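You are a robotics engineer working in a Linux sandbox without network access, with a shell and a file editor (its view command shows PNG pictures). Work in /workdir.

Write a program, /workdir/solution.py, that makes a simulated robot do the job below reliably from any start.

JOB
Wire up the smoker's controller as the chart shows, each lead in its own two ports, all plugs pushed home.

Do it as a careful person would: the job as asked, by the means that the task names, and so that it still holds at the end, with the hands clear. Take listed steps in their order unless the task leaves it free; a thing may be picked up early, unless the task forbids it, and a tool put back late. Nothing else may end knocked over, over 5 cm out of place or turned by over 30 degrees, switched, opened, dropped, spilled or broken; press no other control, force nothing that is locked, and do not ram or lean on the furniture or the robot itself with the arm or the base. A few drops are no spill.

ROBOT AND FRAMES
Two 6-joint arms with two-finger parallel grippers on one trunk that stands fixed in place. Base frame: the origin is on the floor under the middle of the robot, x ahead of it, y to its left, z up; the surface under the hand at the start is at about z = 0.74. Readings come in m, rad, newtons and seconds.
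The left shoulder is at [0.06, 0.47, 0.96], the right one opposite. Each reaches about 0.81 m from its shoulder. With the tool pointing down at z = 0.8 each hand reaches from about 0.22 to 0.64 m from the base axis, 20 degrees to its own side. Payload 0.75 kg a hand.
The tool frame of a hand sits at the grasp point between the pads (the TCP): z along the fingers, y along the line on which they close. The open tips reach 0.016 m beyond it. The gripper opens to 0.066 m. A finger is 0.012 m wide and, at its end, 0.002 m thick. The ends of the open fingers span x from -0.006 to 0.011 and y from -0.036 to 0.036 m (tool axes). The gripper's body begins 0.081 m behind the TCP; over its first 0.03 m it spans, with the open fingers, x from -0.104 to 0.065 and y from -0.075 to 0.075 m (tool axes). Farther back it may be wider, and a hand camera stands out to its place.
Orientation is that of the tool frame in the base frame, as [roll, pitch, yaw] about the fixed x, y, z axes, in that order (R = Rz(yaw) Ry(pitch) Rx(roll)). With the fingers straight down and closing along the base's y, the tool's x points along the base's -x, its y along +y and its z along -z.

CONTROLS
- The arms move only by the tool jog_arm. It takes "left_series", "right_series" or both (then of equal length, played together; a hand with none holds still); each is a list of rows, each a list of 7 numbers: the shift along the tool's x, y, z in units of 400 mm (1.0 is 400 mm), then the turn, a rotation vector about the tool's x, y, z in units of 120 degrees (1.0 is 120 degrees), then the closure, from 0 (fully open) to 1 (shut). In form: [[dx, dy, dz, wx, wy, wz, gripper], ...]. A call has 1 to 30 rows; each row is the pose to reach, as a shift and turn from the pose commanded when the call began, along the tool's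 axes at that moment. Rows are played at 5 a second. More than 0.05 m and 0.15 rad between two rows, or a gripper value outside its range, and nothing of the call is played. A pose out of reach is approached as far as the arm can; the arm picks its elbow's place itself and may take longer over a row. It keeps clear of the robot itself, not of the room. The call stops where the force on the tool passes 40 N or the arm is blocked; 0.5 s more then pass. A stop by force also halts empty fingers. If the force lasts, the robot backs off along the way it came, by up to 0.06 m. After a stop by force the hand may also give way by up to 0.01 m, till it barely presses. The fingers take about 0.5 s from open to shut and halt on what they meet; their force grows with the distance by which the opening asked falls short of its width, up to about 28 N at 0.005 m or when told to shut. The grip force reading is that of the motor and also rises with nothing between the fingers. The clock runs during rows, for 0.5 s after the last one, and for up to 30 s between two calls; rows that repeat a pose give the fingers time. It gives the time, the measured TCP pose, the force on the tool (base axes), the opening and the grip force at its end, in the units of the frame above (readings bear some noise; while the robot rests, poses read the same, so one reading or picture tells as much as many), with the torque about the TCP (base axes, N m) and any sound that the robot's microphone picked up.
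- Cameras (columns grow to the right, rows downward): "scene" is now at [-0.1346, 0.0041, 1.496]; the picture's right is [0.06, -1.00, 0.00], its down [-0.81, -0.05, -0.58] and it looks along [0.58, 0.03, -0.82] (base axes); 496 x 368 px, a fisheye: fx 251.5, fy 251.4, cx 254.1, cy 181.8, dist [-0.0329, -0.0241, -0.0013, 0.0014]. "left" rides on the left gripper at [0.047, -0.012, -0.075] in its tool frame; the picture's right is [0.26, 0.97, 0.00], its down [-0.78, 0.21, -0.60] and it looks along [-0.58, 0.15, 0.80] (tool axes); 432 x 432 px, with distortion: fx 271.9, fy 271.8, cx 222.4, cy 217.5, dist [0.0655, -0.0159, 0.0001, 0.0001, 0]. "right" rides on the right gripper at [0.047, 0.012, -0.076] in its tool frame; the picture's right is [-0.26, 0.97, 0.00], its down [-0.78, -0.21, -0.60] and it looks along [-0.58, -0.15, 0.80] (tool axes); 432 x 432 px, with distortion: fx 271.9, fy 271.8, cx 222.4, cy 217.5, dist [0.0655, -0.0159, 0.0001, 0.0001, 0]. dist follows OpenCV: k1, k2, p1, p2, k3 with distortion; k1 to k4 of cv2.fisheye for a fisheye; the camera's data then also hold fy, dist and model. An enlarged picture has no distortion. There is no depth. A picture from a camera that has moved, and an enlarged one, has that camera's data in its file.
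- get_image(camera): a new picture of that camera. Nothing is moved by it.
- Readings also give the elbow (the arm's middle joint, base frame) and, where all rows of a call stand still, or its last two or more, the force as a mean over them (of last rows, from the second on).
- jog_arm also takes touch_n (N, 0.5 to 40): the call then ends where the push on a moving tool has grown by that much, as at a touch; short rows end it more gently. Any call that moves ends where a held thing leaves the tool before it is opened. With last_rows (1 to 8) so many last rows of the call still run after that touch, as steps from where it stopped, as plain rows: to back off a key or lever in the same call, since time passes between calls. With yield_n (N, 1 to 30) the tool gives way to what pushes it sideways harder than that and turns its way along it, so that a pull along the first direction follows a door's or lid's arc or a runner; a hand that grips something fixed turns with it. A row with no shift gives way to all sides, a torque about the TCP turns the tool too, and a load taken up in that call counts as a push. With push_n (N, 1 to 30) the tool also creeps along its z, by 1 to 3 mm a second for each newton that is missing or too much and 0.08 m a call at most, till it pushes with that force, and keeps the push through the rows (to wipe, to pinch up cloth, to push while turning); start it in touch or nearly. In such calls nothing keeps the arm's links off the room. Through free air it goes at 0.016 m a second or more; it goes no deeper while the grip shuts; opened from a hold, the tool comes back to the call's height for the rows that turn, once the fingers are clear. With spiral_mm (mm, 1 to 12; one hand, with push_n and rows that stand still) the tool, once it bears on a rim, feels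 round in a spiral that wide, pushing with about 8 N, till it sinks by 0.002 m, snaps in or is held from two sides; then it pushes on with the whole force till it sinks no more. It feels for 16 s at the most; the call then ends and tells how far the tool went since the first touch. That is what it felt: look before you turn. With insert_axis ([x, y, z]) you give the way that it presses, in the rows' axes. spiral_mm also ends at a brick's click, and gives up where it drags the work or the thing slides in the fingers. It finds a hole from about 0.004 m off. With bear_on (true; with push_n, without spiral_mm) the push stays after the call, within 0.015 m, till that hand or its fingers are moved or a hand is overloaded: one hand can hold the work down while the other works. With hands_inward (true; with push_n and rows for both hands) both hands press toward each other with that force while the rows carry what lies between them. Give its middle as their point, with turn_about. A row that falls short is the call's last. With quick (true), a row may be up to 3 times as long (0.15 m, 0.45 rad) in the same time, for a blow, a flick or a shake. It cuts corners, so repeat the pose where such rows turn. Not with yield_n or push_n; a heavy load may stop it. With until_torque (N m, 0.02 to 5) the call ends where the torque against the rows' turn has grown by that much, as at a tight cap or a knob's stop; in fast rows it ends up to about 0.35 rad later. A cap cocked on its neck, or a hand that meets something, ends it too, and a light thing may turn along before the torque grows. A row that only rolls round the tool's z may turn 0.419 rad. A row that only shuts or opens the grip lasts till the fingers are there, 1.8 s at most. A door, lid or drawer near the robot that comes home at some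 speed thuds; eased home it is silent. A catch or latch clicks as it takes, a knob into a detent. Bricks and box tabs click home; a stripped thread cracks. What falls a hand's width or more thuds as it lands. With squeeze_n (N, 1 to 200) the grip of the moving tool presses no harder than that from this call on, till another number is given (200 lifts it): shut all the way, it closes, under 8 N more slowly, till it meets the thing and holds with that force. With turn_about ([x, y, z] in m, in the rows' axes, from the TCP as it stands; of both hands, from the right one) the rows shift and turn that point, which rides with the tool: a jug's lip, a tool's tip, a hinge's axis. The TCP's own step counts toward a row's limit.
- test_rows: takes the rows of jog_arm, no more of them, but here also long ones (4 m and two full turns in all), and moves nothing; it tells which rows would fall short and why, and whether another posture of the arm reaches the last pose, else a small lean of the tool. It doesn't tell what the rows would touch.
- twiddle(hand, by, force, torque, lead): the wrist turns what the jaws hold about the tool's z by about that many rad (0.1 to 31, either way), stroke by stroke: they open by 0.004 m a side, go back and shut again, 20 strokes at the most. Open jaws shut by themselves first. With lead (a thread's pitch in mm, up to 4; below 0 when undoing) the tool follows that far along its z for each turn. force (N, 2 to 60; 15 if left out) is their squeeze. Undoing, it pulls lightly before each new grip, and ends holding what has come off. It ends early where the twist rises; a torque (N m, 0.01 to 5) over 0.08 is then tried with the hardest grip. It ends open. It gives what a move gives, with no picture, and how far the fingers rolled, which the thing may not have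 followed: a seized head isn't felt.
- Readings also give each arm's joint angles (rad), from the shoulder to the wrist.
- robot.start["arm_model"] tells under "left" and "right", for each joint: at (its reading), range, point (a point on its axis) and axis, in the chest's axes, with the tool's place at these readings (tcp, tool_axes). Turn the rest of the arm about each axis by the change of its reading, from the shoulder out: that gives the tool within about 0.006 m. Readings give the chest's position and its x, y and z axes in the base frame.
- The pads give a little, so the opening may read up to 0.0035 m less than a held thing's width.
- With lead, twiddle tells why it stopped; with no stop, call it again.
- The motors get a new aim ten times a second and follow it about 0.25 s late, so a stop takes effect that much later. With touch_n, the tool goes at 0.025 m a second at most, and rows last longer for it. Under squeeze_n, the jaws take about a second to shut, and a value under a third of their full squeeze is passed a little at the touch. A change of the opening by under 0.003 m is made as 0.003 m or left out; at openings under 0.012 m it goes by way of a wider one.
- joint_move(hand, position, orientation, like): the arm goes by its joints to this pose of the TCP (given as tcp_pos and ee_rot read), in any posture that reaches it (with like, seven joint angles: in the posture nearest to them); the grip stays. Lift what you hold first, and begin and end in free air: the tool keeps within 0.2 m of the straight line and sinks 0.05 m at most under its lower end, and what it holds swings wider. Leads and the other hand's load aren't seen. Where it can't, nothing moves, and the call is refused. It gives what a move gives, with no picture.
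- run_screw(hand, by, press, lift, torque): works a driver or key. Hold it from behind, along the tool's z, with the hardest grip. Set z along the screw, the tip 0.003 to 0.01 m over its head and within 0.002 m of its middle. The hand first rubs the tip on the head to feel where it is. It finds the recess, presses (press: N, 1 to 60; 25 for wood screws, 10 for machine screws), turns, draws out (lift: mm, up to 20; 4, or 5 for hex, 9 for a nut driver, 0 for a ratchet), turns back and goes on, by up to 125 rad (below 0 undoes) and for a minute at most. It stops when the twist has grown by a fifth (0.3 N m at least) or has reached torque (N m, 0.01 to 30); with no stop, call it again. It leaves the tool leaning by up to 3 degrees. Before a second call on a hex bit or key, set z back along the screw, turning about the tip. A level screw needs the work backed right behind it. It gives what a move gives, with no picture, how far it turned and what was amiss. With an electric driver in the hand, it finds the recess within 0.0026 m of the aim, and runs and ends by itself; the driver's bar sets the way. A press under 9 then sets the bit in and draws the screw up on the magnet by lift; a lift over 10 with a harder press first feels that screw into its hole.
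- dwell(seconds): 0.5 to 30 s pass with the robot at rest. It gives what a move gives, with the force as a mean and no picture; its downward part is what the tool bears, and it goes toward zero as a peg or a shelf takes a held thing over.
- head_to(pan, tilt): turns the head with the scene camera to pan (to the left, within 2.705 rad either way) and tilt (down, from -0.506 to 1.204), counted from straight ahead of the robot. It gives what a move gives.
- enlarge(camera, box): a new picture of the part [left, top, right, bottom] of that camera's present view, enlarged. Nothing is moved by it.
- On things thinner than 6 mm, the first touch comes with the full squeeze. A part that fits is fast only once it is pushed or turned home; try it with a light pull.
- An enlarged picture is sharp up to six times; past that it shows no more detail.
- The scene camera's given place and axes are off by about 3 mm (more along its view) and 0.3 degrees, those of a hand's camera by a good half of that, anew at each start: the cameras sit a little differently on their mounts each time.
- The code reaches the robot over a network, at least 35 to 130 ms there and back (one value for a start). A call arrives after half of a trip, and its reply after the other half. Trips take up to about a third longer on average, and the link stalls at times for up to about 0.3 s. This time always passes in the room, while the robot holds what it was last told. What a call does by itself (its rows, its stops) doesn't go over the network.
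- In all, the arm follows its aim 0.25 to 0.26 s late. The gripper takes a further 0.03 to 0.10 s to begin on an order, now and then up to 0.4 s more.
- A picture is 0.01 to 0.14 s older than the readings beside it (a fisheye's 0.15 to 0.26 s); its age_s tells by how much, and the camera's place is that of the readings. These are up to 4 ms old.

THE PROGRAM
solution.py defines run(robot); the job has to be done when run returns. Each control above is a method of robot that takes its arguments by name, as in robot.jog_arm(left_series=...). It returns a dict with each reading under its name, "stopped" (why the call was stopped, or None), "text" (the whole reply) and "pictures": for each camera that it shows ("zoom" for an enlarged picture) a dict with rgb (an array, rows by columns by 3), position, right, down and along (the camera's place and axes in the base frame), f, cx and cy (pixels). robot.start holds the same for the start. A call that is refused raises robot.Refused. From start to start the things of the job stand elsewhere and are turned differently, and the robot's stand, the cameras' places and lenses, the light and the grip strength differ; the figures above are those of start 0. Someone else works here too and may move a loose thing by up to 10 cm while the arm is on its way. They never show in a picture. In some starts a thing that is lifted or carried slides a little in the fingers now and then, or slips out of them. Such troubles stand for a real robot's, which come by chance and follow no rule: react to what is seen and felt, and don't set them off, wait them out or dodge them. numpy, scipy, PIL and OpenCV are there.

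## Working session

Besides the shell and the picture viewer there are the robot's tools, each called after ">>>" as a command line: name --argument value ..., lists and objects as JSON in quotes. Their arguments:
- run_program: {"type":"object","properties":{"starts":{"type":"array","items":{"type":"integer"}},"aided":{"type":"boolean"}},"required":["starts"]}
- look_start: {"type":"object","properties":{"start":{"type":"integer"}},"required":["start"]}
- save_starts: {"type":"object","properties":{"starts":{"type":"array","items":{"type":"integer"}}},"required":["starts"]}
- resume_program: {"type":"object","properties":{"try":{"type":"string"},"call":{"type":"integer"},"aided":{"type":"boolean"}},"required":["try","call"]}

Start 0 reads:
time: 0.0
left_tcp_pos: [0.2776, 0.0864, 1.0742]
left_ee_rot: [3.131, -0.005, 3.14]
left_force: [-0.1, 0.5, 0.0]
left_ft_torque: [0.01, 0.04, -0.01]
left_gripper_width: 0.066
left_gripper_force: 0.2
left_joint angles: [1.056, 0.304, 0.0, 1.115, 0.0, 1.735, 1.054]
left_elbow: [0.1319, 0.342, 1.2281]
right_tcp_pos: [0.349, -0.2304, 1.0351]
right_ee_rot: [-3.136, -0.007, 3.141]
right_force: [0.0, -0.3, 0.1]
right_ft_torque: [0.02, 0.04, 0.01]
right_gripper_width: 0.066
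right_gripper_force: 0.0
right_joint angles: [0.693, 0.063, 0.0, 1.578, 0.002, 1.511, 0.689]
right_elbow: [0.1202, -0.4201, 1.2559]
chest position: [0.0001, 0.0001, 0.9598]
chest axes: [[1.0, -0.0004, 0.0], [0.0004, 1.0, 0.0], [0.0, 0.0, 1.0]]
head pan, tilt: [0.056, 0.955]
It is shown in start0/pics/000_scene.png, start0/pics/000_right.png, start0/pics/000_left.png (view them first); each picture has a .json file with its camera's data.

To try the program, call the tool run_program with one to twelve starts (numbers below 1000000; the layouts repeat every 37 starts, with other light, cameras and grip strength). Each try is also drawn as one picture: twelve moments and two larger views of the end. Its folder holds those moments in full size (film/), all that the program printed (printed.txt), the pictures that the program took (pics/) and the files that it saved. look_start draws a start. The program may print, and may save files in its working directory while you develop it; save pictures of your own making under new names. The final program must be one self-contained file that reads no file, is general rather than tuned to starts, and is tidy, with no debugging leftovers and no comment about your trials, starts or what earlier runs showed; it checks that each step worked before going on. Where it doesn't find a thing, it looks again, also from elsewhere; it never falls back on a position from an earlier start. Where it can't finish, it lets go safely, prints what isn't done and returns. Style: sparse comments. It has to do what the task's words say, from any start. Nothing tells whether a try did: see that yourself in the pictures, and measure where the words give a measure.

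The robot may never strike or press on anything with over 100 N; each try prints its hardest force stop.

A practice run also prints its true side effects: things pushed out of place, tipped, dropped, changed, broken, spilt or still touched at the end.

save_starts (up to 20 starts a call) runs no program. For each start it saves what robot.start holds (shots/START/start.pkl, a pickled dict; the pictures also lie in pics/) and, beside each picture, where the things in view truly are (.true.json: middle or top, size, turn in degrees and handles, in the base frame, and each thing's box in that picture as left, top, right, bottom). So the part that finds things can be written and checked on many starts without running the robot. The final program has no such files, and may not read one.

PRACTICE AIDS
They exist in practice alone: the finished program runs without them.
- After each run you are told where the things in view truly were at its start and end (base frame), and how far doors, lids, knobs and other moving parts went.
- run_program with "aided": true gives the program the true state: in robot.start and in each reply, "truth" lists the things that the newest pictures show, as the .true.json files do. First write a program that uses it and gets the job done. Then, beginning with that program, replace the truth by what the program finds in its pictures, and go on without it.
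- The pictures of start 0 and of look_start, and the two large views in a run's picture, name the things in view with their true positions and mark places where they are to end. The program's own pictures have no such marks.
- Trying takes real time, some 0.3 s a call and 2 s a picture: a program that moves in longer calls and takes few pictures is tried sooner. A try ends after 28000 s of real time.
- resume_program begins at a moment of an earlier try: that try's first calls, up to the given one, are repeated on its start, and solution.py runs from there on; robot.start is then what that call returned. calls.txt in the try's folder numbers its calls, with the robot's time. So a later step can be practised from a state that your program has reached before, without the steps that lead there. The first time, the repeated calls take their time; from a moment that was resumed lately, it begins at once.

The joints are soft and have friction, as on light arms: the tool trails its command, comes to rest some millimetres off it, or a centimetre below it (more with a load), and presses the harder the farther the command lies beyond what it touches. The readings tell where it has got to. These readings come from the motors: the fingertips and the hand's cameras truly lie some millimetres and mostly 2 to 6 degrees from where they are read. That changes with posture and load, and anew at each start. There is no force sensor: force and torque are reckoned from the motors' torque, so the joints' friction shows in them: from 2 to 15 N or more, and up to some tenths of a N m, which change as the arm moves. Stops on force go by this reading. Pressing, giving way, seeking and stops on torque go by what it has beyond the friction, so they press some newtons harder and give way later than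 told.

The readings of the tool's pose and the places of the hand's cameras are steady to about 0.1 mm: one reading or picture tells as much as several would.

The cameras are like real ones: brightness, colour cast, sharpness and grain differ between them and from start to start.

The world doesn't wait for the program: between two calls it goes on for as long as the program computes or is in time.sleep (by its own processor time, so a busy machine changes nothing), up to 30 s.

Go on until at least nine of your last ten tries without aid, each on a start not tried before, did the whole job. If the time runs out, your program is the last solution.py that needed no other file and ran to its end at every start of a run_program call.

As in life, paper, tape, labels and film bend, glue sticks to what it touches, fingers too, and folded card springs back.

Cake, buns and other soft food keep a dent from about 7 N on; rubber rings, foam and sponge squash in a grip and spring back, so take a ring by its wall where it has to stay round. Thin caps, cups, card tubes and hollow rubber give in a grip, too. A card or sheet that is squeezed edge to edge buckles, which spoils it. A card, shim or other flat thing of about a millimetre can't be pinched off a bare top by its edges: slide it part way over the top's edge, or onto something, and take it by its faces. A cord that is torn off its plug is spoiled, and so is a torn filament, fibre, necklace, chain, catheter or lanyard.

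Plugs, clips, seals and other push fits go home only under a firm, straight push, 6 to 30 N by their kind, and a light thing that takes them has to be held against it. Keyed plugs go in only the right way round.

```bash
cd /workdir; ls -laR . | head -50; cat start0/pics/*.json; nproc; free -g; python3 -c "import cv2, scipy, numpy, sys; print(cv2.__version__, scipy.__version__, numpy.__version__, sys.version)"; pip list 2>/dev/null
```

```text
.:
total 16
drwxr-xr-x  4 agent agent 4096 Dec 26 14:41 .
drwxr-xr-x 22 root  root  4096 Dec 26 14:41 ..
drwxr-xr-x  2 agent agent 4096 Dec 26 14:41 pics
drwxr-xr-x  3 agent agent 4096 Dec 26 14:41 start0

./pics:
total 8
drwxr-xr-x 2 agent agent 4096 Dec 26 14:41 .
drwxr-xr-x 4 agent agent 4096 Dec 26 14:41 ..

./start0:
total 12
drwxr-xr-x 3 agent agent 4096 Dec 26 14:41 .
drwxr-xr-x 4 agent agent 4096 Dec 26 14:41 ..
drwxr-xr-x 2 agent agent 4096 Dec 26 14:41 pics

./start0/pics:
total 804
drwxr-xr-x 2 agent agent   4096 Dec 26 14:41 .
drwxr-xr-x 3 agent agent   4096 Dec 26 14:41 ..
-rw-r--r-- 1 agent agent    276 Jan  1  1970 000_left.json
-rw-r--r-- 1 agent agent 244497 Jan  1  1970 000_left.png
-rw-r--r-- 1 agent agent    275 Jan  1  1970 000_right.json
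-rw-r--r-- 1 agent agent 285565 Jan  1  1970 000_right.png
-rw-r--r-- 1 agent agent    276 Jan  1  1970 000_scene.json
-rw-r--r-- 1 agent agent 269407 Jan  1  1970 000_scene.png
{"position": [0.2313, 0.0736, 1.1499], "right": [-0.2549, 0.9669, 0.0133], "down": [0.7784, 0.1971, 0.5961], "along": [0.5737, 0.1623, -0.8028], "f": 271.9, "cx": 222.4, "cy": 217.5, "fy": 271.8, "dist": [0.0655, -0.0159, 0.0001, 0.0001, 0], "model": "radial", "age_s": 0.035}{"position": [0.3025, -0.2176, 1.1117], "right": [0.2552, 0.9669, -0.0049], "down": [0.78, -0.2029, 0.592], "along": [0.5714, -0.155, -0.8059], "f": 271.9, "cx": 222.4, "cy": 217.5, "fy": 271.8, "dist": [0.0655, -0.0159, 0.0001, 0.0001, 0], "model": "radial", "age_s": 0.022}{"position": [-0.1346, 0.0041, 1.496], "right": [0.0563, -0.9984, 0.0], "down": [-0.8147, -0.0459, -0.5781], "along": [0.5772, 0.0325, -0.8159], "f": 251.5, "cx": 254.1, "cy": 181.8, "fy": 251.4, "dist": [-0.0329, -0.0241, -0.0013, 0.0014], "model": "fisheye", "age_s": 0.208}2
               total        used        free      shared  buff/cache   available
Mem:               3           0           3           0           0           3
Swap:              0           0           0
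4.12.0 1.16.1 2.3.5 3.13.15 (main, Aug  5 2026, 12:25:43) [GCC 15.3.0]
```

View /workdir/start0/pics/000_scene.png

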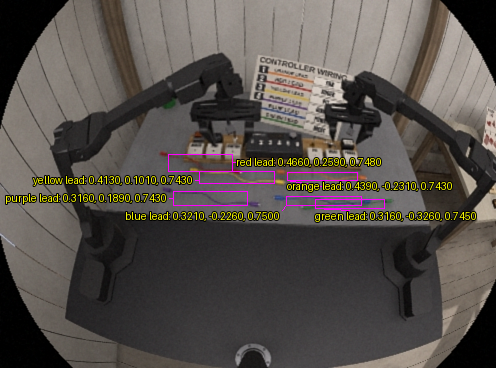

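View /workdir/start0/pics/000_right.png

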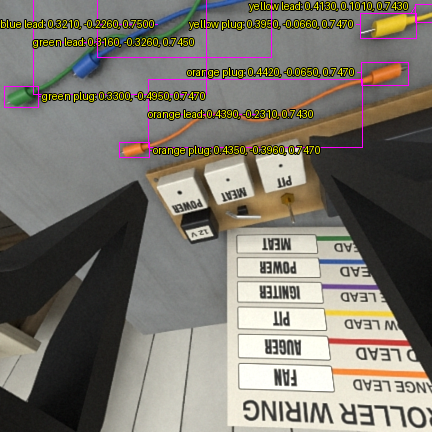

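View /workdir/start0/pics/000_left.png

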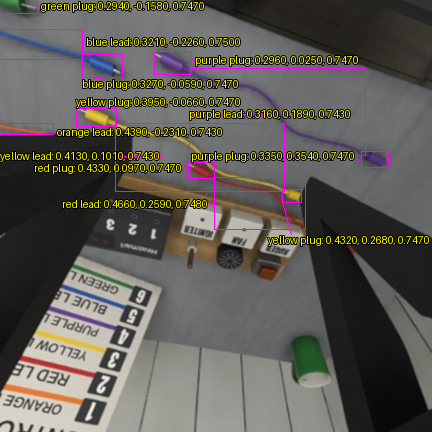

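>>> save_starts --starts '[0,1,2,3,4,5,6,7,8,9,10,11]'

```text
shots/0: start.pkl, pics/000_scene.true.json, pics/000_right.true.json, pics/000_left.true.json
shots/1: start.pkl, pics/000_scene.true.json, pics/000_right.true.json, pics/000_left.true.json
shots/2: start.pkl, pics/000_scene.true.json, pics/000_right.true.json, pics/000_left.true.json
shots/3: start.pkl, pics/000_scene.true.json, pics/000_right.true.json, pics/000_left.true.json
shots/4: start.pkl, pics/000_scene.true.json, pics/000_right.true.json, pics/000_left.true.json
shots/5: start.pkl, pics/000_scene.true.json, pics/000_right.true.json, pics/000_left.true.json
shots/6: start.pkl, pics/000_scene.true.json, pics/000_right.true.json, pics/000_left.true.json
shots/7: start.pkl, pics/000_scene.true.json, pics/000_right.true.json, pics/000_left.true.json
shots/8: start.pkl, pics/000_scene.true.json, pics/000_right.true.json, pics/000_left.true.json
shots/9: start.pkl, pics/000_scene.true.json, pics/000_right.true.json, pics/000_left.true.json
shots/10: start.pkl, pics/000_scene.true.json, pics/000_right.true.json, pics/000_left.true.json
shots/11: start.pkl, pics/000_scene.true.json, pics/000_right.true.json, pics/000_left.true.json
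```

>>> look_start --start 1

```text
time: 0.0
left_tcp_pos: [0.2829, 0.0649, 1.0645]
left_ee_rot: [3.131, -0.007, 3.14]
left_force: [0.1, 0.7, -0.4]
left_ft_torque: [-0.01, 0.0, 0.02]
left_gripper_width: 0.066
left_gripper_force: 0.1
left_joint angles: [1.068, 0.389, 0.0, 1.016, 0.002, 1.751, 1.065]
left_elbow: [0.1421, 0.322, 1.215]
right_tcp_pos: [0.3243, -0.1414, 1.0214]
right_ee_rot: [-3.134, -0.007, 3.141]
right_force: [0.7, 0.7, -0.6]
right_ft_torque: [-0.01, -0.02, 0.01]
right_gripper_width: 0.066
right_gripper_force: 0.1
right_joint angles: [0.892, 0.223, 0.0, 1.408, 0.002, 1.52, 0.892]
right_elbow: [0.138, -0.373, 1.2389]
chest position: [-0.0001, -0.0001, 0.96]
chest axes: [[1.0, 0.0, 0.0], [0.0, 1.0, 0.0], [0.0, 0.0, 1.0]]
head pan, tilt: [-0.283, 0.75]
pictures: runs/002_start1/pics/000_scene.png, runs/002_start1/pics/000_right.png, runs/002_start1/pics/000_left.png
```

```bash
cd /workdir; ls -R shots/0 runs; cat shots/0/pics/000_scene.true.json; echo; cat shots/0/pics/000_right.true.json; echo; cat shots/0/pics/000_left.true.json; python3 -c "
import pickle
d=pickle.load(open('shots/0/start.pkl','rb'))
for k,v in d.items():
    if k!='pictures': print(k, ':', v)
print({k:list(v) for k,v in d['pictures'].items()})
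"
```

```text
runs:
002_start1

runs/002_start1:
pics

runs/002_start1/pics:
000_left.json
000_left.png
000_right.json
000_right.png
000_scene.json
000_scene.png

shots/0:
pics
start.pkl

shots/0/pics:
000_left.json
000_left.png
000_left.true.json
000_right.json
000_right.png
000_right.true.json
000_scene.json
000_scene.png
000_scene.true.json
{"time_s": 0.0, "things": [{"name": "red lead", "centre": [0.466, 0.259, 0.748], "corners": [[0.438, 0.118, 0.747], [0.507, 0.398, 0.747], [0.507, 0.398, 0.747], [0.438, 0.118, 0.747]], "top_z": 0.759, "box": [168, 154, 232, 171]}, {"name": "red plug", "centre": [0.433, 0.097, 0.747], "size": [0.015, 0.015, 0.048], "yaw": 165.0, "tilt": 90, "foot_top_z": [0.739, 0.755]}, {"name": "orange lead", "centre": [0.439, -0.231, 0.743], "corners": [[0.436, -0.375, 0.747], [0.442, -0.087, 0.747], [0.442, -0.087, 0.747], [0.436, -0.375, 0.747]], "top_z": 0.747, "box": [287, 172, 357, 180]}, {"name": "orange plug", "centre": [0.442, -0.065, 0.747], "size": [0.015, 0.015, 0.048], "yaw": 9.0, "tilt": 90, "foot_top_z": [0.74, 0.755]}, {"name": "orange plug", "centre": [0.435, -0.396, 0.747], "size": [0.015, 0.015, 0.048], "yaw": 2.0, "tilt": 90, "foot_top_z": [0.74, 0.755]}, {"name": "purple lead", "centre": [0.316, 0.189, 0.743], "corners": [[0.299, 0.047, 0.747], [0.333, 0.333, 0.747], [0.333, 0.333, 0.747], [0.299, 0.047, 0.747]], "top_z": 0.747, "box": [173, 191, 247, 205]}, {"name": "purple plug", "centre": [0.335, 0.354, 0.747], "size": [0.015, 0.015, 0.048], "yaw": 3.0, "tilt": 90, "foot_top_z": [0.74, 0.755]}, {"name": "purple plug", "centre": [0.296, 0.025, 0.747], "size": [0.015, 0.015, 0.048], "yaw": -4.0, "tilt": 90, "foot_top_z": [0.74, 0.755]}, {"name": "yellow lead", "centre": [0.413, 0.101, 0.743], "corners": [[0.397, -0.042, 0.747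], [0.429, 0.244, 0.747], [0.429, 0.244, 0.747], [0.397, -0.042, 0.747]], "top_z": 0.747, "box": [199, 171, 274, 183]}, {"name": "yellow plug", "centre": [0.432, 0.268, 0.747], "size": [0.015, 0.015, 0.052], "yaw": 3.0, "tilt": 90, "foot_top_z": [0.74, 0.755]}, {"name": "yellow plug", "centre": [0.395, -0.066, 0.747], "size": [0.015, 0.015, 0.052], "yaw": -3.0, "tilt": 90, "foot_top_z": [0.74, 0.755]}, {"name": "green lead", "centre": [0.316, -0.326, 0.745], "corners": [[0.328, -0.471, 0.747], [0.328, -0.471, 0.747], [0.296, -0.182, 0.747], [0.296, -0.182, 0.747]], "top_z": 0.749, "box": [315, 199, 384, 208]}, {"name": "green plug", "centre": [0.294, -0.158, 0.747], "size": [0.015, 0.015, 0.052], "yaw": 5.0, "tilt": 90, "foot_top_z": [0.738, 0.757]}, {"name": "green plug", "centre": [0.33, -0.495, 0.747], "size": [0.015, 0.015, 0.052], "yaw": -177.0, "tilt": 90, "foot_top_z": [0.739, 0.756]}, {"name": "blue lead", "centre": [0.321, -0.226, 0.75], "corners": [[0.319, -0.371, 0.748], [0.325, -0.081, 0.747], [0.325, -0.081, 0.747], [0.319, -0.371, 0.748]], "top_z": 0.76, "box": [286, 196, 361, 205]}, {"name": "blue plug", "centre": [0.327, -0.059, 0.747], "size": [0.015, 0.015, 0.048], "yaw": -4.0, "tilt": 90, "foot_top_z": [0.739, 0.756]}]}
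{"time_s": 0.0, "things": [{"name": "red lead", "centre": [0.466, 0.259, 0.748], "corners": [[0.438, 0.118, 0.747], [0.507, 0.398, 0.747], [0.507, 0.398, 0.747], [0.438, 0.118, 0.747]], "top_z": 0.759}, {"name": "red plug", "centre": [0.433, 0.097, 0.747], "size": [0.015, 0.015, 0.048], "yaw": 165.0, "tilt": 90, "foot_top_z": [0.739, 0.755]}, {"name": "orange lead", "centre": [0.439, -0.231, 0.743], "corners": [[0.436, -0.375, 0.747], [0.442, -0.087, 0.747], [0.442, -0.087, 0.747], [0.436, -0.375, 0.747]], "top_z": 0.747, "box": [148, 79, 362, 147]}, {"name": "orange plug", "centre": [0.442, -0.065, 0.747], "size": [0.015, 0.015, 0.048], "yaw": 9.0, "tilt": 90, "foot_top_z": [0.74, 0.755], "box": [361, 62, 408, 85]}, {"name": "orange plug", "centre": [0.435, -0.396, 0.747], "size": [0.015, 0.015, 0.048], "yaw": 2.0, "tilt": 90, "foot_top_z": [0.74, 0.755], "box": [119, 142, 149, 157]}, {"name": "purple lead", "centre": [0.316, 0.189, 0.743], "corners": [[0.299, 0.047, 0.747], [0.333, 0.333, 0.747], [0.333, 0.333, 0.747], [0.299, 0.047, 0.747]], "top_z": 0.747}, {"name": "purple plug", "centre": [0.335, 0.354, 0.747], "size": [0.015, 0.015, 0.048], "yaw": 3.0, "tilt": 90, "foot_top_z": [0.74, 0.755]}, {"name": "purple plug", "centre": [0.296, 0.025, 0.747], "size": [0.015, 0.015, 0.048], "yaw": -4.0, "tilt": 90, "foot_top_z": [0.74, 0.755]}, {"name": "yellow lead", "centre": [0.413, 0.101, 0.743], "corners": [[0.397, -0.042, 0.747], [0.429, 0.244, 0.747], [0.429, 0.244, 0.747], [0.397, -0.042, 0.747]], "top_z": 0.747, "box": [415, 4, 451, 22]}, {"name": "yellow plug", "centre": [0.432, 0.268, 0.747], "size": [0.015, 0.015, 0.052], "yaw": 3.0, "tilt": 90, "foot_top_z": [0.74, 0.755]}, {"name": "yellow plug", "centre": [0.395, -0.066, 0.747], "size": [0.015, 0.015, 0.052],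 "yaw": -3.0, "tilt": 90, "foot_top_z": [0.74, 0.755], "box": [360, 13, 416, 38]}, {"name": "green lead", "centre": [0.316, -0.326, 0.745], "corners": [[0.328, -0.471, 0.747], [0.328, -0.471, 0.747], [0.296, -0.182, 0.747], [0.296, -0.182, 0.747]], "top_z": 0.749, "box": [33, -10, 206, 94]}, {"name": "green plug", "centre": [0.294, -0.158, 0.747], "size": [0.015, 0.015, 0.052], "yaw": 5.0, "tilt": 90, "foot_top_z": [0.738, 0.757]}, {"name": "green plug", "centre": [0.33, -0.495, 0.747], "size": [0.015, 0.015, 0.052], "yaw": -177.0, "tilt": 90, "foot_top_z": [0.739, 0.756], "box": [4, 86, 38, 107]}, {"name": "blue lead", "centre": [0.321, -0.226, 0.75], "corners": [[0.319, -0.371, 0.748], [0.325, -0.081, 0.747], [0.325, -0.081, 0.747], [0.319, -0.371, 0.748]], "top_z": 0.76, "box": [97, -8, 271, 57]}, {"name": "blue plug", "centre": [0.327, -0.059, 0.747], "size": [0.015, 0.015, 0.048], "yaw": -4.0, "tilt": 90, "foot_top_z": [0.739, 0.756]}]}
{"time_s": 0.0, "things": [{"name": "red lead", "centre": [0.466, 0.259, 0.748], "corners": [[0.438, 0.118, 0.747], [0.507, 0.398, 0.747], [0.507, 0.398, 0.747], [0.438, 0.118, 0.747]], "top_z": 0.759, "box": [214, 177, 305, 229]}, {"name": "red plug", "centre": [0.433, 0.097, 0.747], "size": [0.015, 0.015, 0.048], "yaw": 165.0, "tilt": 90, "foot_top_z": [0.739, 0.755], "box": [188, 162, 214, 178]}, {"name": "orange lead", "centre": [0.439, -0.231, 0.743], "corners": [[0.436, -0.375, 0.747], [0.442, -0.087, 0.747], [0.442, -0.087, 0.747], [0.436, -0.375, 0.747]], "top_z": 0.747, "box": [-2, 123, 53, 134]}, {"name": "orange plug", "centre": [0.442, -0.065, 0.747], "size": [0.015, 0.015, 0.048], "yaw": 9.0, "tilt": 90, "foot_top_z": [0.74, 0.755]}, {"name": "orange plug", "centre": [0.435, -0.396, 0.747], "size": [0.015, 0.015, 0.048],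 "yaw": 2.0, "tilt": 90, "foot_top_z": [0.74, 0.755]}, {"name": "purple lead", "centre": [0.316, 0.189, 0.743], "corners": [[0.299, 0.047, 0.747], [0.333, 0.333, 0.747], [0.333, 0.333, 0.747], [0.299, 0.047, 0.747]], "top_z": 0.747, "box": [189, 68, 365, 155]}, {"name": "purple plug", "centre": [0.335, 0.354, 0.747], "size": [0.015, 0.015, 0.048], "yaw": 3.0, "tilt": 90, "foot_top_z": [0.74, 0.755], "box": [361, 151, 388, 167]}, {"name": "purple plug", "centre": [0.296, 0.025, 0.747], "size": [0.015, 0.015, 0.048], "yaw": -4.0, "tilt": 90, "foot_top_z": [0.74, 0.755], "box": [154, 51, 191, 74]}, {"name": "yellow lead", "centre": [0.413, 0.101, 0.743], "corners": [[0.397, -0.042, 0.747], [0.429, 0.244, 0.747], [0.429, 0.244, 0.747], [0.397, -0.042, 0.747]], "top_z": 0.747, "box": [115, 123, 284, 191]}, {"name": "yellow plug", "centre": [0.432, 0.268, 0.747], "size": [0.015, 0.015, 0.052], "yaw": 3.0, "tilt": 90, "foot_top_z": [0.74, 0.755], "box": [282, 189, 301, 202]}, {"name": "yellow plug", "centre": [0.395, -0.066, 0.747], "size": [0.015, 0.015, 0.052], "yaw": -3.0, "tilt": 90, "foot_top_z": [0.74, 0.755], "box": [76, 108, 116, 126]}, {"name": "green lead", "centre": [0.316, -0.326, 0.745], "corners": [[0.328, -0.471, 0.747], [0.328, -0.471, 0.747], [0.296, -0.182, 0.747], [0.296, -0.182, 0.747]], "top_z": 0.749}, {"name": "green plug", "centre": [0.294, -0.158, 0.747], "size": [0.015, 0.015, 0.052], "yaw": 5.0, "tilt": 90, "foot_top_z": [0.738, 0.757], "box": [-6, -11, 37, 13]}, {"name": "green plug", "centre": [0.33, -0.495, 0.747], "size": [0.015, 0.015, 0.052], "yaw": -177.0, "tilt": 90, "foot_top_z": [0.739, 0.756]}, {"name": "blue lead", "centre": [0.321, -0.226, 0.75], "corners": [[0.319, -0.371, 0.748], [0.325, -0.081, 0.747], [0.325, -0.081, 0.747], [0.319, -0.371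, 0.748]], "top_z": 0.76, "box": [-5, 29, 82, 59]}, {"name": "blue plug", "centre": [0.327, -0.059, 0.747], "size": [0.015, 0.015, 0.048], "yaw": -4.0, "tilt": 90, "foot_top_z": [0.739, 0.756], "box": [82, 54, 122, 77]}]}stopped : None
text : time: 0.0
left_tcp_pos: [0.2776, 0.0864, 1.0742]
left_ee_rot: [3.131, -0.005, 3.14]
left_force: [-0.1, 0.5, 0.0]
left_ft_torque: [0.01, 0.04, -0.01]
left_gripper_width: 0.066
left_gripper_force: 0.2
left_joint angles: [1.056, 0.304, 0.0, 1.115, 0.0, 1.735, 1.054]
left_elbow: [0.1319, 0.342, 1.2281]
right_tcp_pos: [0.349, -0.2304, 1.0351]
right_ee_rot: [-3.136, -0.007, 3.141]
right_force: [0.0, -0.3, 0.1]
right_ft_torque: [0.02, 0.04, 0.01]
right_gripper_width: 0.066
right_gripper_force: 0.0
right_joint angles: [0.693, 0.063, 0.0, 1.578, 0.002, 1.511, 0.689]
right_elbow: [0.1202, -0.4201, 1.2559]
chest position: [0.0001, 0.0001, 0.9598]
chest axes: [[1.0, -0.0004, 0.0], [0.0004, 1.0, 0.0], [0.0, 0.0, 1.0]]
head pan, tilt: [0.056, 0.955]
time : 0.0
left_tcp_pos : [0.2776, 0.0864, 1.0742]
left_ee_rot : [3.131, -0.005, 3.14]
left_force : [-0.1, 0.5, 0.0]
left_ft_torque : [0.01, 0.04, -0.01]
left_gripper_width : 0.066
left_gripper_force : 0.2
left_joint angles : [1.056, 0.304, 0.0, 1.115, 0.0, 1.735, 1.054]
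left_elbow : [0.1319, 0.342, 1.2281]
right_tcp_pos : [0.349, -0.2304, 1.0351]
right_ee_rot : [-3.136, -0.007, 3.141]
right_force : [0.0, -0.3, 0.1]
right_ft_torque : [0.02, 0.04, 0.01]
right_gripper_width : 0.066
right_gripper_force : 0.0
right_joint angles : [0.693, 0.063, 0.0, 1.578, 0.002, 1.511, 0.689]
right_elbow : [0.1202, -0.4201, 1.2559]
chest position : [0.0001, 0.0001, 0.9598]
chest axes : [[1.0, -0.0004, 0.0], [0.0004, 1.0, 0.0], [0.0, 0.0, 1.0]]
head pan, tilt : [0.056, 0.955]
arm_model : {'left': {'at': [1.05523, 0.30404, 0.0, 1.11474, -0.0007, 1.73503, 1.05366], 'range': [[-3.05433, 3.05433], [-1.81514, 1.22173], [0.0, 0.0], [0.03491, 3.10669], [-3.05433, 3.05433], [-1.8326, 2.19911], [-3.05433, 3.05433]], 'point': [[0.06, 0.47, -0.048], [0.06, 0.47, 0.0], [0.06, 0.47, 0.0], [0.1323, 0.3424, 0.2684], [0.2297, 0.1704, 0.2987], [0.2785, 0.0844, 0.3139], [0.2779, 0.0856, 0.2091]], 'axis': [[0.0, 0.0, -1.0], [0.87, 0.493, 0.0], [0.0, 0.0, 0.0], [0.87, 0.493, 0.0], [-0.4873, 0.86, -0.1515], [0.87, 0.4931, 0.0006], [0.0054, -0.0109, 0.9999]], 'slides': [False, False, False, False, False, False, False], 'tcp': [0.2775, 0.0866, 0.1141], 'tool_axes': [[-1.0, 0.0007, 0.0047], [0.0007, 0.9999, 0.0109], [-0.0046, 0.0109, -0.9999]]}, 'right': {'at': [0.69202, 0.06213, 0.0, 1.5783, 0.00175, 1.51111, 0.69028], 'range': [[-3.05433, 3.05433], [-1.81514, 1.22173], [0.0, 0.0], [0.03491, 3.10669], [-3.05433, 3.05433], [-1.8326, 2.19911], [-3.05433, 3.05433]], 'point': [[0.06, -0.47, -0.0481], [0.06, -0.47, 0.0], [0.06, -0.47, 0.0], [0.1201, -0.4202, 0.2957], [0.2737, -0.2929, 0.2818], [0.3505, -0.2292, 0.2749], [0.3496, -0.2298, 0.1701]], 'axis': [[0.0, 0.0, 1.0], [-0.6381, 0.77, 0.0], [0.0, 0.0, 0.0], [-0.6381, 0.77, 0.0], [0.7681, 0.6366, -0.0695], [-0.638, 0.77, 0.0017], [-0.0086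, -0.005, -1.0]], 'slides': [False, False, False, False, False, False, False], 'tcp': [0.3489, -0.2302, 0.0751], 'tool_axes': [[-1.0, -0.0008, 0.0078], [-0.0009, 1.0, -0.005], [-0.0078, -0.005, -1.0]]}}
{'scene': ['position', 'right', 'down', 'along', 'f', 'cx', 'cy', 'fy', 'dist', 'model', 'age_s', 'rgb'], 'right': ['position', 'right', 'down', 'along', 'f', 'cx', 'cy', 'fy', 'dist', 'model', 'age_s', 'rgb'], 'left': ['position', 'right', 'down', 'along', 'f', 'cx', 'cy', 'fy', 'dist', 'model', 'age_s', 'rgb']}
```

```bash
cd /workdir; python3 -c "
import pickle, numpy as np, cv2
ims=[]
for s in range(12):
    d=pickle.load(open(f'shots/{s}/start.pkl','rb'))
    ims.append(d['pictures']['scene']['rgb'])
    print(s, ims[-1].shape)
m=np.vstack([np.hstack(ims[i*3:i*3+3]) for i in range(4)])
cv2.imwrite('pics/m_scene.png', m[...,::-1])
"
```

```text
0 (368, 496, 3)
1 (368, 496, 3)
2 (368, 496, 3)
3 (368, 496, 3)
4 (368, 496, 3)
5 (368, 496, 3)
6 (368, 496, 3)
7 (368, 496, 3)
8 (368, 496, 3)
9 (368, 496, 3)
10 (368, 496, 3)
11 (368, 496, 3)
```

View /workdir/pics/m_scene.png

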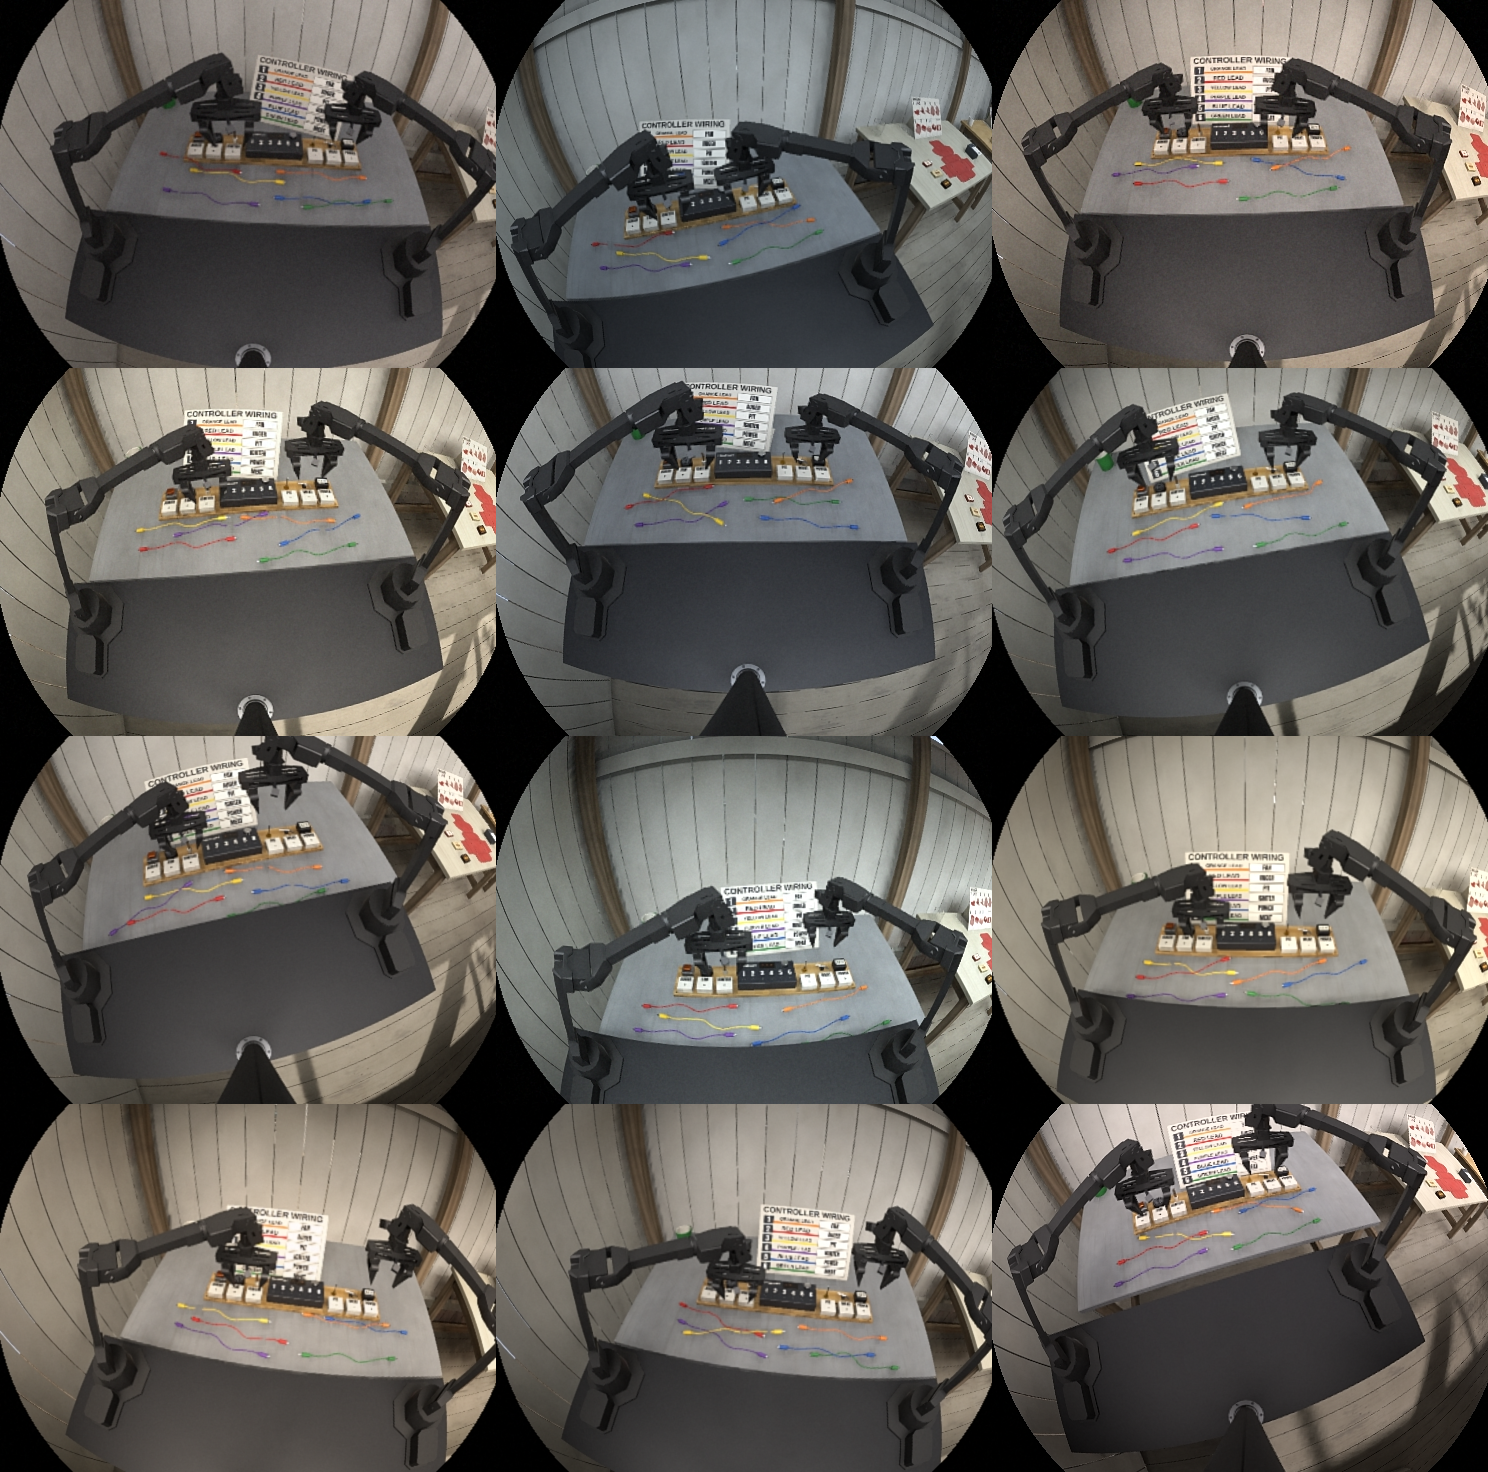

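```bash
cd /workdir; cat > solution.py <<'EOF'
import numpy as np, cv2, pickle
from scipy.spatial.transform import Rotation as Rot

def run(robot):
    s = robot.start
    print([m for m in dir(robot) if not m.startswith('_')])
    print(s.get('truth'))
    r = robot.head_to(pan=0.0, tilt=0.85)
    print(r['text']); print(r.keys(), r['pictures'].keys())
    rows = {}
    for h, sg in (('left', 1), ('right', -1)):
        p = np.array(s[h + '_tcp_pos']); R = Rot.from_euler('xyz', s[h + '_ee_rot']).as_matrix()
        d = R.T @ (np.array([0.36, sg * 0.47, 1.02]) - p)
        rows[h + '_series'] = [list(d * (i + 1) / 12 / 0.4) + [0, 0, 0, 0] for i in range(12)]
    r = robot.jog_arm(**rows)
    print(r['text']); print(r.keys(), r['pictures'].keys())
    r = robot.get_image(camera='scene')
    print(r['text']); print(r.keys(), r['pictures'].keys())
    for box in ([150, 60, 360, 240], [160, 140, 240, 200], [215, 140, 295, 200], [270, 140, 350, 200], [200, 60, 330, 160], [160, 170, 260, 240],[250, 170, 350, 240]):
        r = robot.enlarge(camera='scene', box=box)
        z = r['pictures']['zoom']
        print(r['text'], z['rgb'].shape, {k: v for k, v in z.items() if k != 'rgb'})
EOF
```

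```text
(no output)
```

>>> run_program --starts '[0]' --aided true

```text
start 0: the program ran to its end; ended at 4 s after 10 calls; force stops 0; side effects: none; picture: runs/003_start0/film.png
truly, at the start (base frame, m): red lead middle [0.466, 0.259, 0.748]; red plug middle [0.433, 0.097, 0.747], turned 165.0 degrees; orange lead middle [0.439, -0.231, 0.743]; orange plug middle [0.442, -0.065, 0.747], turned 9.0 degrees; orange plug middle [0.435, -0.396, 0.747], turned 2.0 degrees; purple lead middle [0.316, 0.189, 0.743]; purple plug middle [0.335, 0.354, 0.747], turned 3.0 degrees; purple plug middle [0.296, 0.025, 0.747], turned -4.0 degrees; yellow lead middle [0.413, 0.101, 0.743]; yellow plug middle [0.432, 0.268, 0.747], turned 3.0 degrees; yellow plug middle [0.395, -0.066, 0.747], turned -3.0 degrees; green lead middle [0.316, -0.326, 0.745]; green plug middle [0.294, -0.158, 0.747], turned 5.0 degrees; green plug middle [0.33, -0.495, 0.747], turned -177.0 degrees; blue lead middle [0.321, -0.226, 0.75]; blue plug middle [0.327, -0.059, 0.747], turned -4.0 degrees
truly, at the end (base frame, m): red lead middle [0.466, 0.259, 0.748]; red plug middle [0.433, 0.097, 0.747], turned 165.0 degrees; orange lead middle [0.439, -0.231, 0.743]; orange plug middle [0.442, -0.065, 0.747], turned 9.0 degrees; orange plug middle [0.435, -0.396, 0.747], turned 2.0 degrees; purple lead middle [0.316, 0.189, 0.743]; purple plug middle [0.335, 0.354, 0.747], turned 3.0 degrees; purple plug middle [0.296, 0.025, 0.747], turned -4.0 degrees; yellow lead middle [0.413, 0.101, 0.743]; yellow plug middle [0.432, 0.268, 0.747], turned 3.0 degrees; yellow plug middle [0.395, -0.066, 0.747], turned -3.0 degrees; green lead middle [0.316, -0.326, 0.745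]; green plug middle [0.294, -0.158, 0.747], turned 5.0 degrees; green plug middle [0.33, -0.495, 0.747], turned -177.0 degrees; blue lead middle [0.321, -0.226, 0.75]; blue plug middle [0.327, -0.059, 0.747], turned -4.0 degrees
 'right_gripper_force', 'right_joint angles', 'right_elbow', "left joints allow a turn about the tool's z of", "right joints allow a turn about the tool's z of", 'chest position', 'chest axes', 'head pan, tilt', 'truth', 'pictures']) dict_keys([])
taken
dict_keys(['stopped', 'text', 'taken', 'truth', 'pictures']) dict_keys(['scene'])
1.98 times; it has an f, cx and cy of its own (496, 496, 3) {'position': array([-1.2890e-01,  1.0000e-04,  1.5038e+00]), 'right': array([ 0.0018, -1.    ,  0.    ]), 'down': array([-0.7523, -0.0014, -0.6588]), 'along': array([ 0.6588,  0.0012, -0.7523]), 'f': 498.3, 'cx': 245.2, 'cy': 328.8, 'age_s': 0.214}
5.76 times; it has an f, cx and cy of its own (496, 496, 3) {'position': array([-1.2890e-01,  1.0000e-04,  1.5038e+00]), 'right': array([ 0.0018, -1.    ,  0.    ]), 'down': array([-0.7523, -0.0014, -0.6588]), 'along': array([ 0.6588,  0.0012, -0.7523]), 'f': 1447.4, 'cx': 577.4, 'cy': 320.6, 'age_s': 0.23}
6.08 times; it has an f, cx and cy of its own (496, 496, 3) {'position': array([-1.2890e-01,  1.0000e-04,  1.5037e+00]), 'right': array([ 0.0018, -1.    ,  0.    ]), 'down': array([-0.7523, -0.0014, -0.6588]), 'along': array([ 0.6588,  0.0012, -0.7523]), 'f': 1528.8, 'cx': 242.3, 'cy': 321.3, 'age_s': 0.214}
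5.73 times; it has an f, cx and cy of its own (496, 496, 3) {'position': array([-1.2890e-01,  1.0000e-04,  1.5038e+00]), 'right': array([ 0.0018, -1.    ,  0.    ]), 'down': array([-0.7523, -0.0014, -0.6588]), 'along': array([ 0.6588,  0.0012, -0.7523]), 'f': 1440.4, 'cx': -91.7, 'cy': 320.7, 'age_s': 0.23}
3.36 times; it has an f, cx and cy of its own (496, 496, 3) {'position': array([-1.2890e-01,  1.0000e-04,  1.5038e+00]), 'right': array([ 0.0018, -1.    ,  0.    ]), 'down': array([-0.7523, -0.0014, -0.6588]), 'along': array([ 0.6588,  0.0012, -0.7523]), 'f': 845.8, 'cx': 203.7, 'cy': 519.0, 'age_s': 0.214}
4.62 times; it has an f, cx and cy of its own (496, 496, 3) {'position': array([-1.2890e-01,  1.0000e-04,  1.5038e+00]), 'right': array([ 0.0018, -1.    ,  0.    ]), 'down': array([-0.7523, -0.0014, -0.6588]), 'along': array([ 0.6588,  0.0012, -0.7523]), 'f': 1160.9, 'cx': 468.2, 'cy': 131.7, 'age_s': 0.23}
4.60 times; it has an f, cx and cy of its own (496, 496, 3) {'position': array([-1.2890e-01,  1.0000e-04,  1.5038e+00]), 'right': array([ 0.0018, -1.    ,  0.    ]), 'down': array([-0.7523, -0.0014, -0.6588]), 'along': array([ 0.6588,  0.0012, -0.7523]), 'f': 1156.5, 'cx': 19.0, 'cy': 131.8, 'age_s': 0.214}
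```

```bash
cd /workdir; ls -R runs/003_start0; head -c 3500 runs/003_start0/printed.txt | cut -c1-1500; cat runs/003_start0/calls.txt | cut -c1-300; python3 -c "
import cv2, glob, numpy as np
f=sorted(glob.glob('runs/003_start0/pics/*zoom.png'))
ims=[cv2.imread(x) for x in f]
ims.append(np.zeros_like(ims[0]))
ims.append(np.zeros_like(ims[0]))
m=np.vstack([np.hstack(ims[i*3:i*3+3]) for i in range(3)])
cv2.imwrite('pics/m.png', m)
"
```

```text
runs/003_start0:
calls.txt
film
film.png
pics
printed.txt
solution.py

runs/003_start0/film:
00_0s.png
01_0s.png
02_0s.png
03_4s.png
04_4s.png
05_4s.png
06_4s.png
07_4s.png
08_4s.png
09_4s.png
10_4s.png
11_4s.png

runs/003_start0/pics:
000_left.json
000_left.png
000_right.json
000_right.png
000_scene.json
000_scene.png
003_scene.json
003_scene.png
004_zoom.json
004_zoom.png
005_zoom.json
005_zoom.png
006_zoom.json
006_zoom.png
007_zoom.json
007_zoom.png
008_zoom.json
008_zoom.png
009_zoom.json
009_zoom.png
010_zoom.json
010_zoom.png
['Refused', 'start']
[{'name': 'red lead', 'centre': [0.466, 0.259, 0.748], 'corners': [[0.438, 0.118, 0.747], [0.507, 0.398, 0.747], [0.507, 0.398, 0.747], [0.438, 0.118, 0.747]], 'top_z': 0.759}, {'name': 'red plug', 'centre': [0.433, 0.097, 0.747], 'size': [0.015, 0.015, 0.048], 'yaw': 165.0, 'tilt': 90, 'foot_top_z': [0.739, 0.755]}, {'name': 'orange lead', 'centre': [0.439, -0.231, 0.743], 'corners': [[0.436, -0.375, 0.747], [0.442, -0.087, 0.747], [0.442, -0.087, 0.747], [0.436, -0.375, 0.747]], 'top_z': 0.747}, {'name': 'orange plug', 'centre': [0.442, -0.065, 0.747], 'size': [0.015, 0.015, 0.048], 'yaw': 9.0, 'tilt': 90, 'foot_top_z': [0.74, 0.755]}, {'name': 'orange plug', 'centre': [0.435, -0.396, 0.747], 'size': [0.015, 0.015, 0.048], 'yaw': 2.0, 'tilt': 90, 'foot_top_z': [0.74, 0.755]}, {'name':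 'purple lead', 'centre': [0.316, 0.189, 0.743], 'corners': [[0.299, 0.047, 0.747], [0.333, 0.333, 0.747], [0.333, 0.333, 0.747], [0.299, 0.047, 0.747]], 'top_z': 0.747}, {'name': 'purple plug', 'centre': [0.335, 0.354, 0.747], 'size': [0.015, 0.015, 0.048], 'yaw': 3.0, 'tilt': 90, 'foot_top_z': [0.74, 0.755]}, {'name': 'purple plug', 'centre': [0.296, 0.025, 0.747], 'size': [0.015, 0.015, 0.048], 'yaw': -4.0, 'tilt': 90, 'foot_top_z': [0.74, 0.755]}, {'name': 'yellow lead', 'centre': [0.413, 0.101, 0.743], 'corners': [[0.397, -0.042, 0.747], [0.429, 0.244, 0.747], [0.429, 0.244, 0.747], [0.397, -0.042, 0.747]], 'top_z': 0.747}, {'name': 'yellow plug', 'centre': [0.432, 0.268, 0.747], 'size': [
time: 1.1
left_tcp_pos: [0.2776, 0.0865, 1.0743]
left_ee_rot: [3.131, -0.005, -3.141]
left_force: [-3.0, 4.1, -3.5]
left_ft_torque: [-0.26, -0.09, 0.02]
left_gripper_width: 0.066
left_gripper_force: 0.1
left_joint angles: [1.056, 0.304, 0.0, 1.114, 0.0, 1.735, 1.054]
left_elbow: [0.1319, 0.342, 1.2281]
right_tcp_pos: [0.3492, -0.2304, 1.0351]
right_ee_rot: [-3.136, -0.007, -3.14]
right_force: [1.6, 0.6, 0.1]
right_ft_torque: [0.08, 0.0, 0.0]
right_gripper_width: 0.066
right_gripper_force: 0.1
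right_joint angles: [0.693, 0.063, 0.0, 1.578, 0.0, 1.511, 0.689]
right_elbow: [0.1202, -0.4201, 1.2559]
chest position: [0.0001, 0.0001, 0.9598]
chest axes: [[1.0, 0.0, 0.0], [0.0, 1.0, 0.0], [0.0, 0.0, 1.0]]
head pan, tilt: [0.002, 0.852]
dict_keys(['stopped', 'text', 'time', 'left_tcp_pos', 'left_ee_rot', 'left_force', 'left_ft_torque', 'left_gripper_width', 'left_gripper_force', 'left_joint angles', 'left_elbow', 'right_tcp_pos', 'right_ee_rot', 'right_force'
1 1.1 s head_to
2 4.1 s jog_arm
3 4.1 s get_image
4 4.1 s enlarge
5 4.2 s enlarge
6 4.2 s enlarge
7 4.3 s enlarge
8 4.3 s enlarge
9 4.4 s enlarge
10 4.4 s enlarge
```

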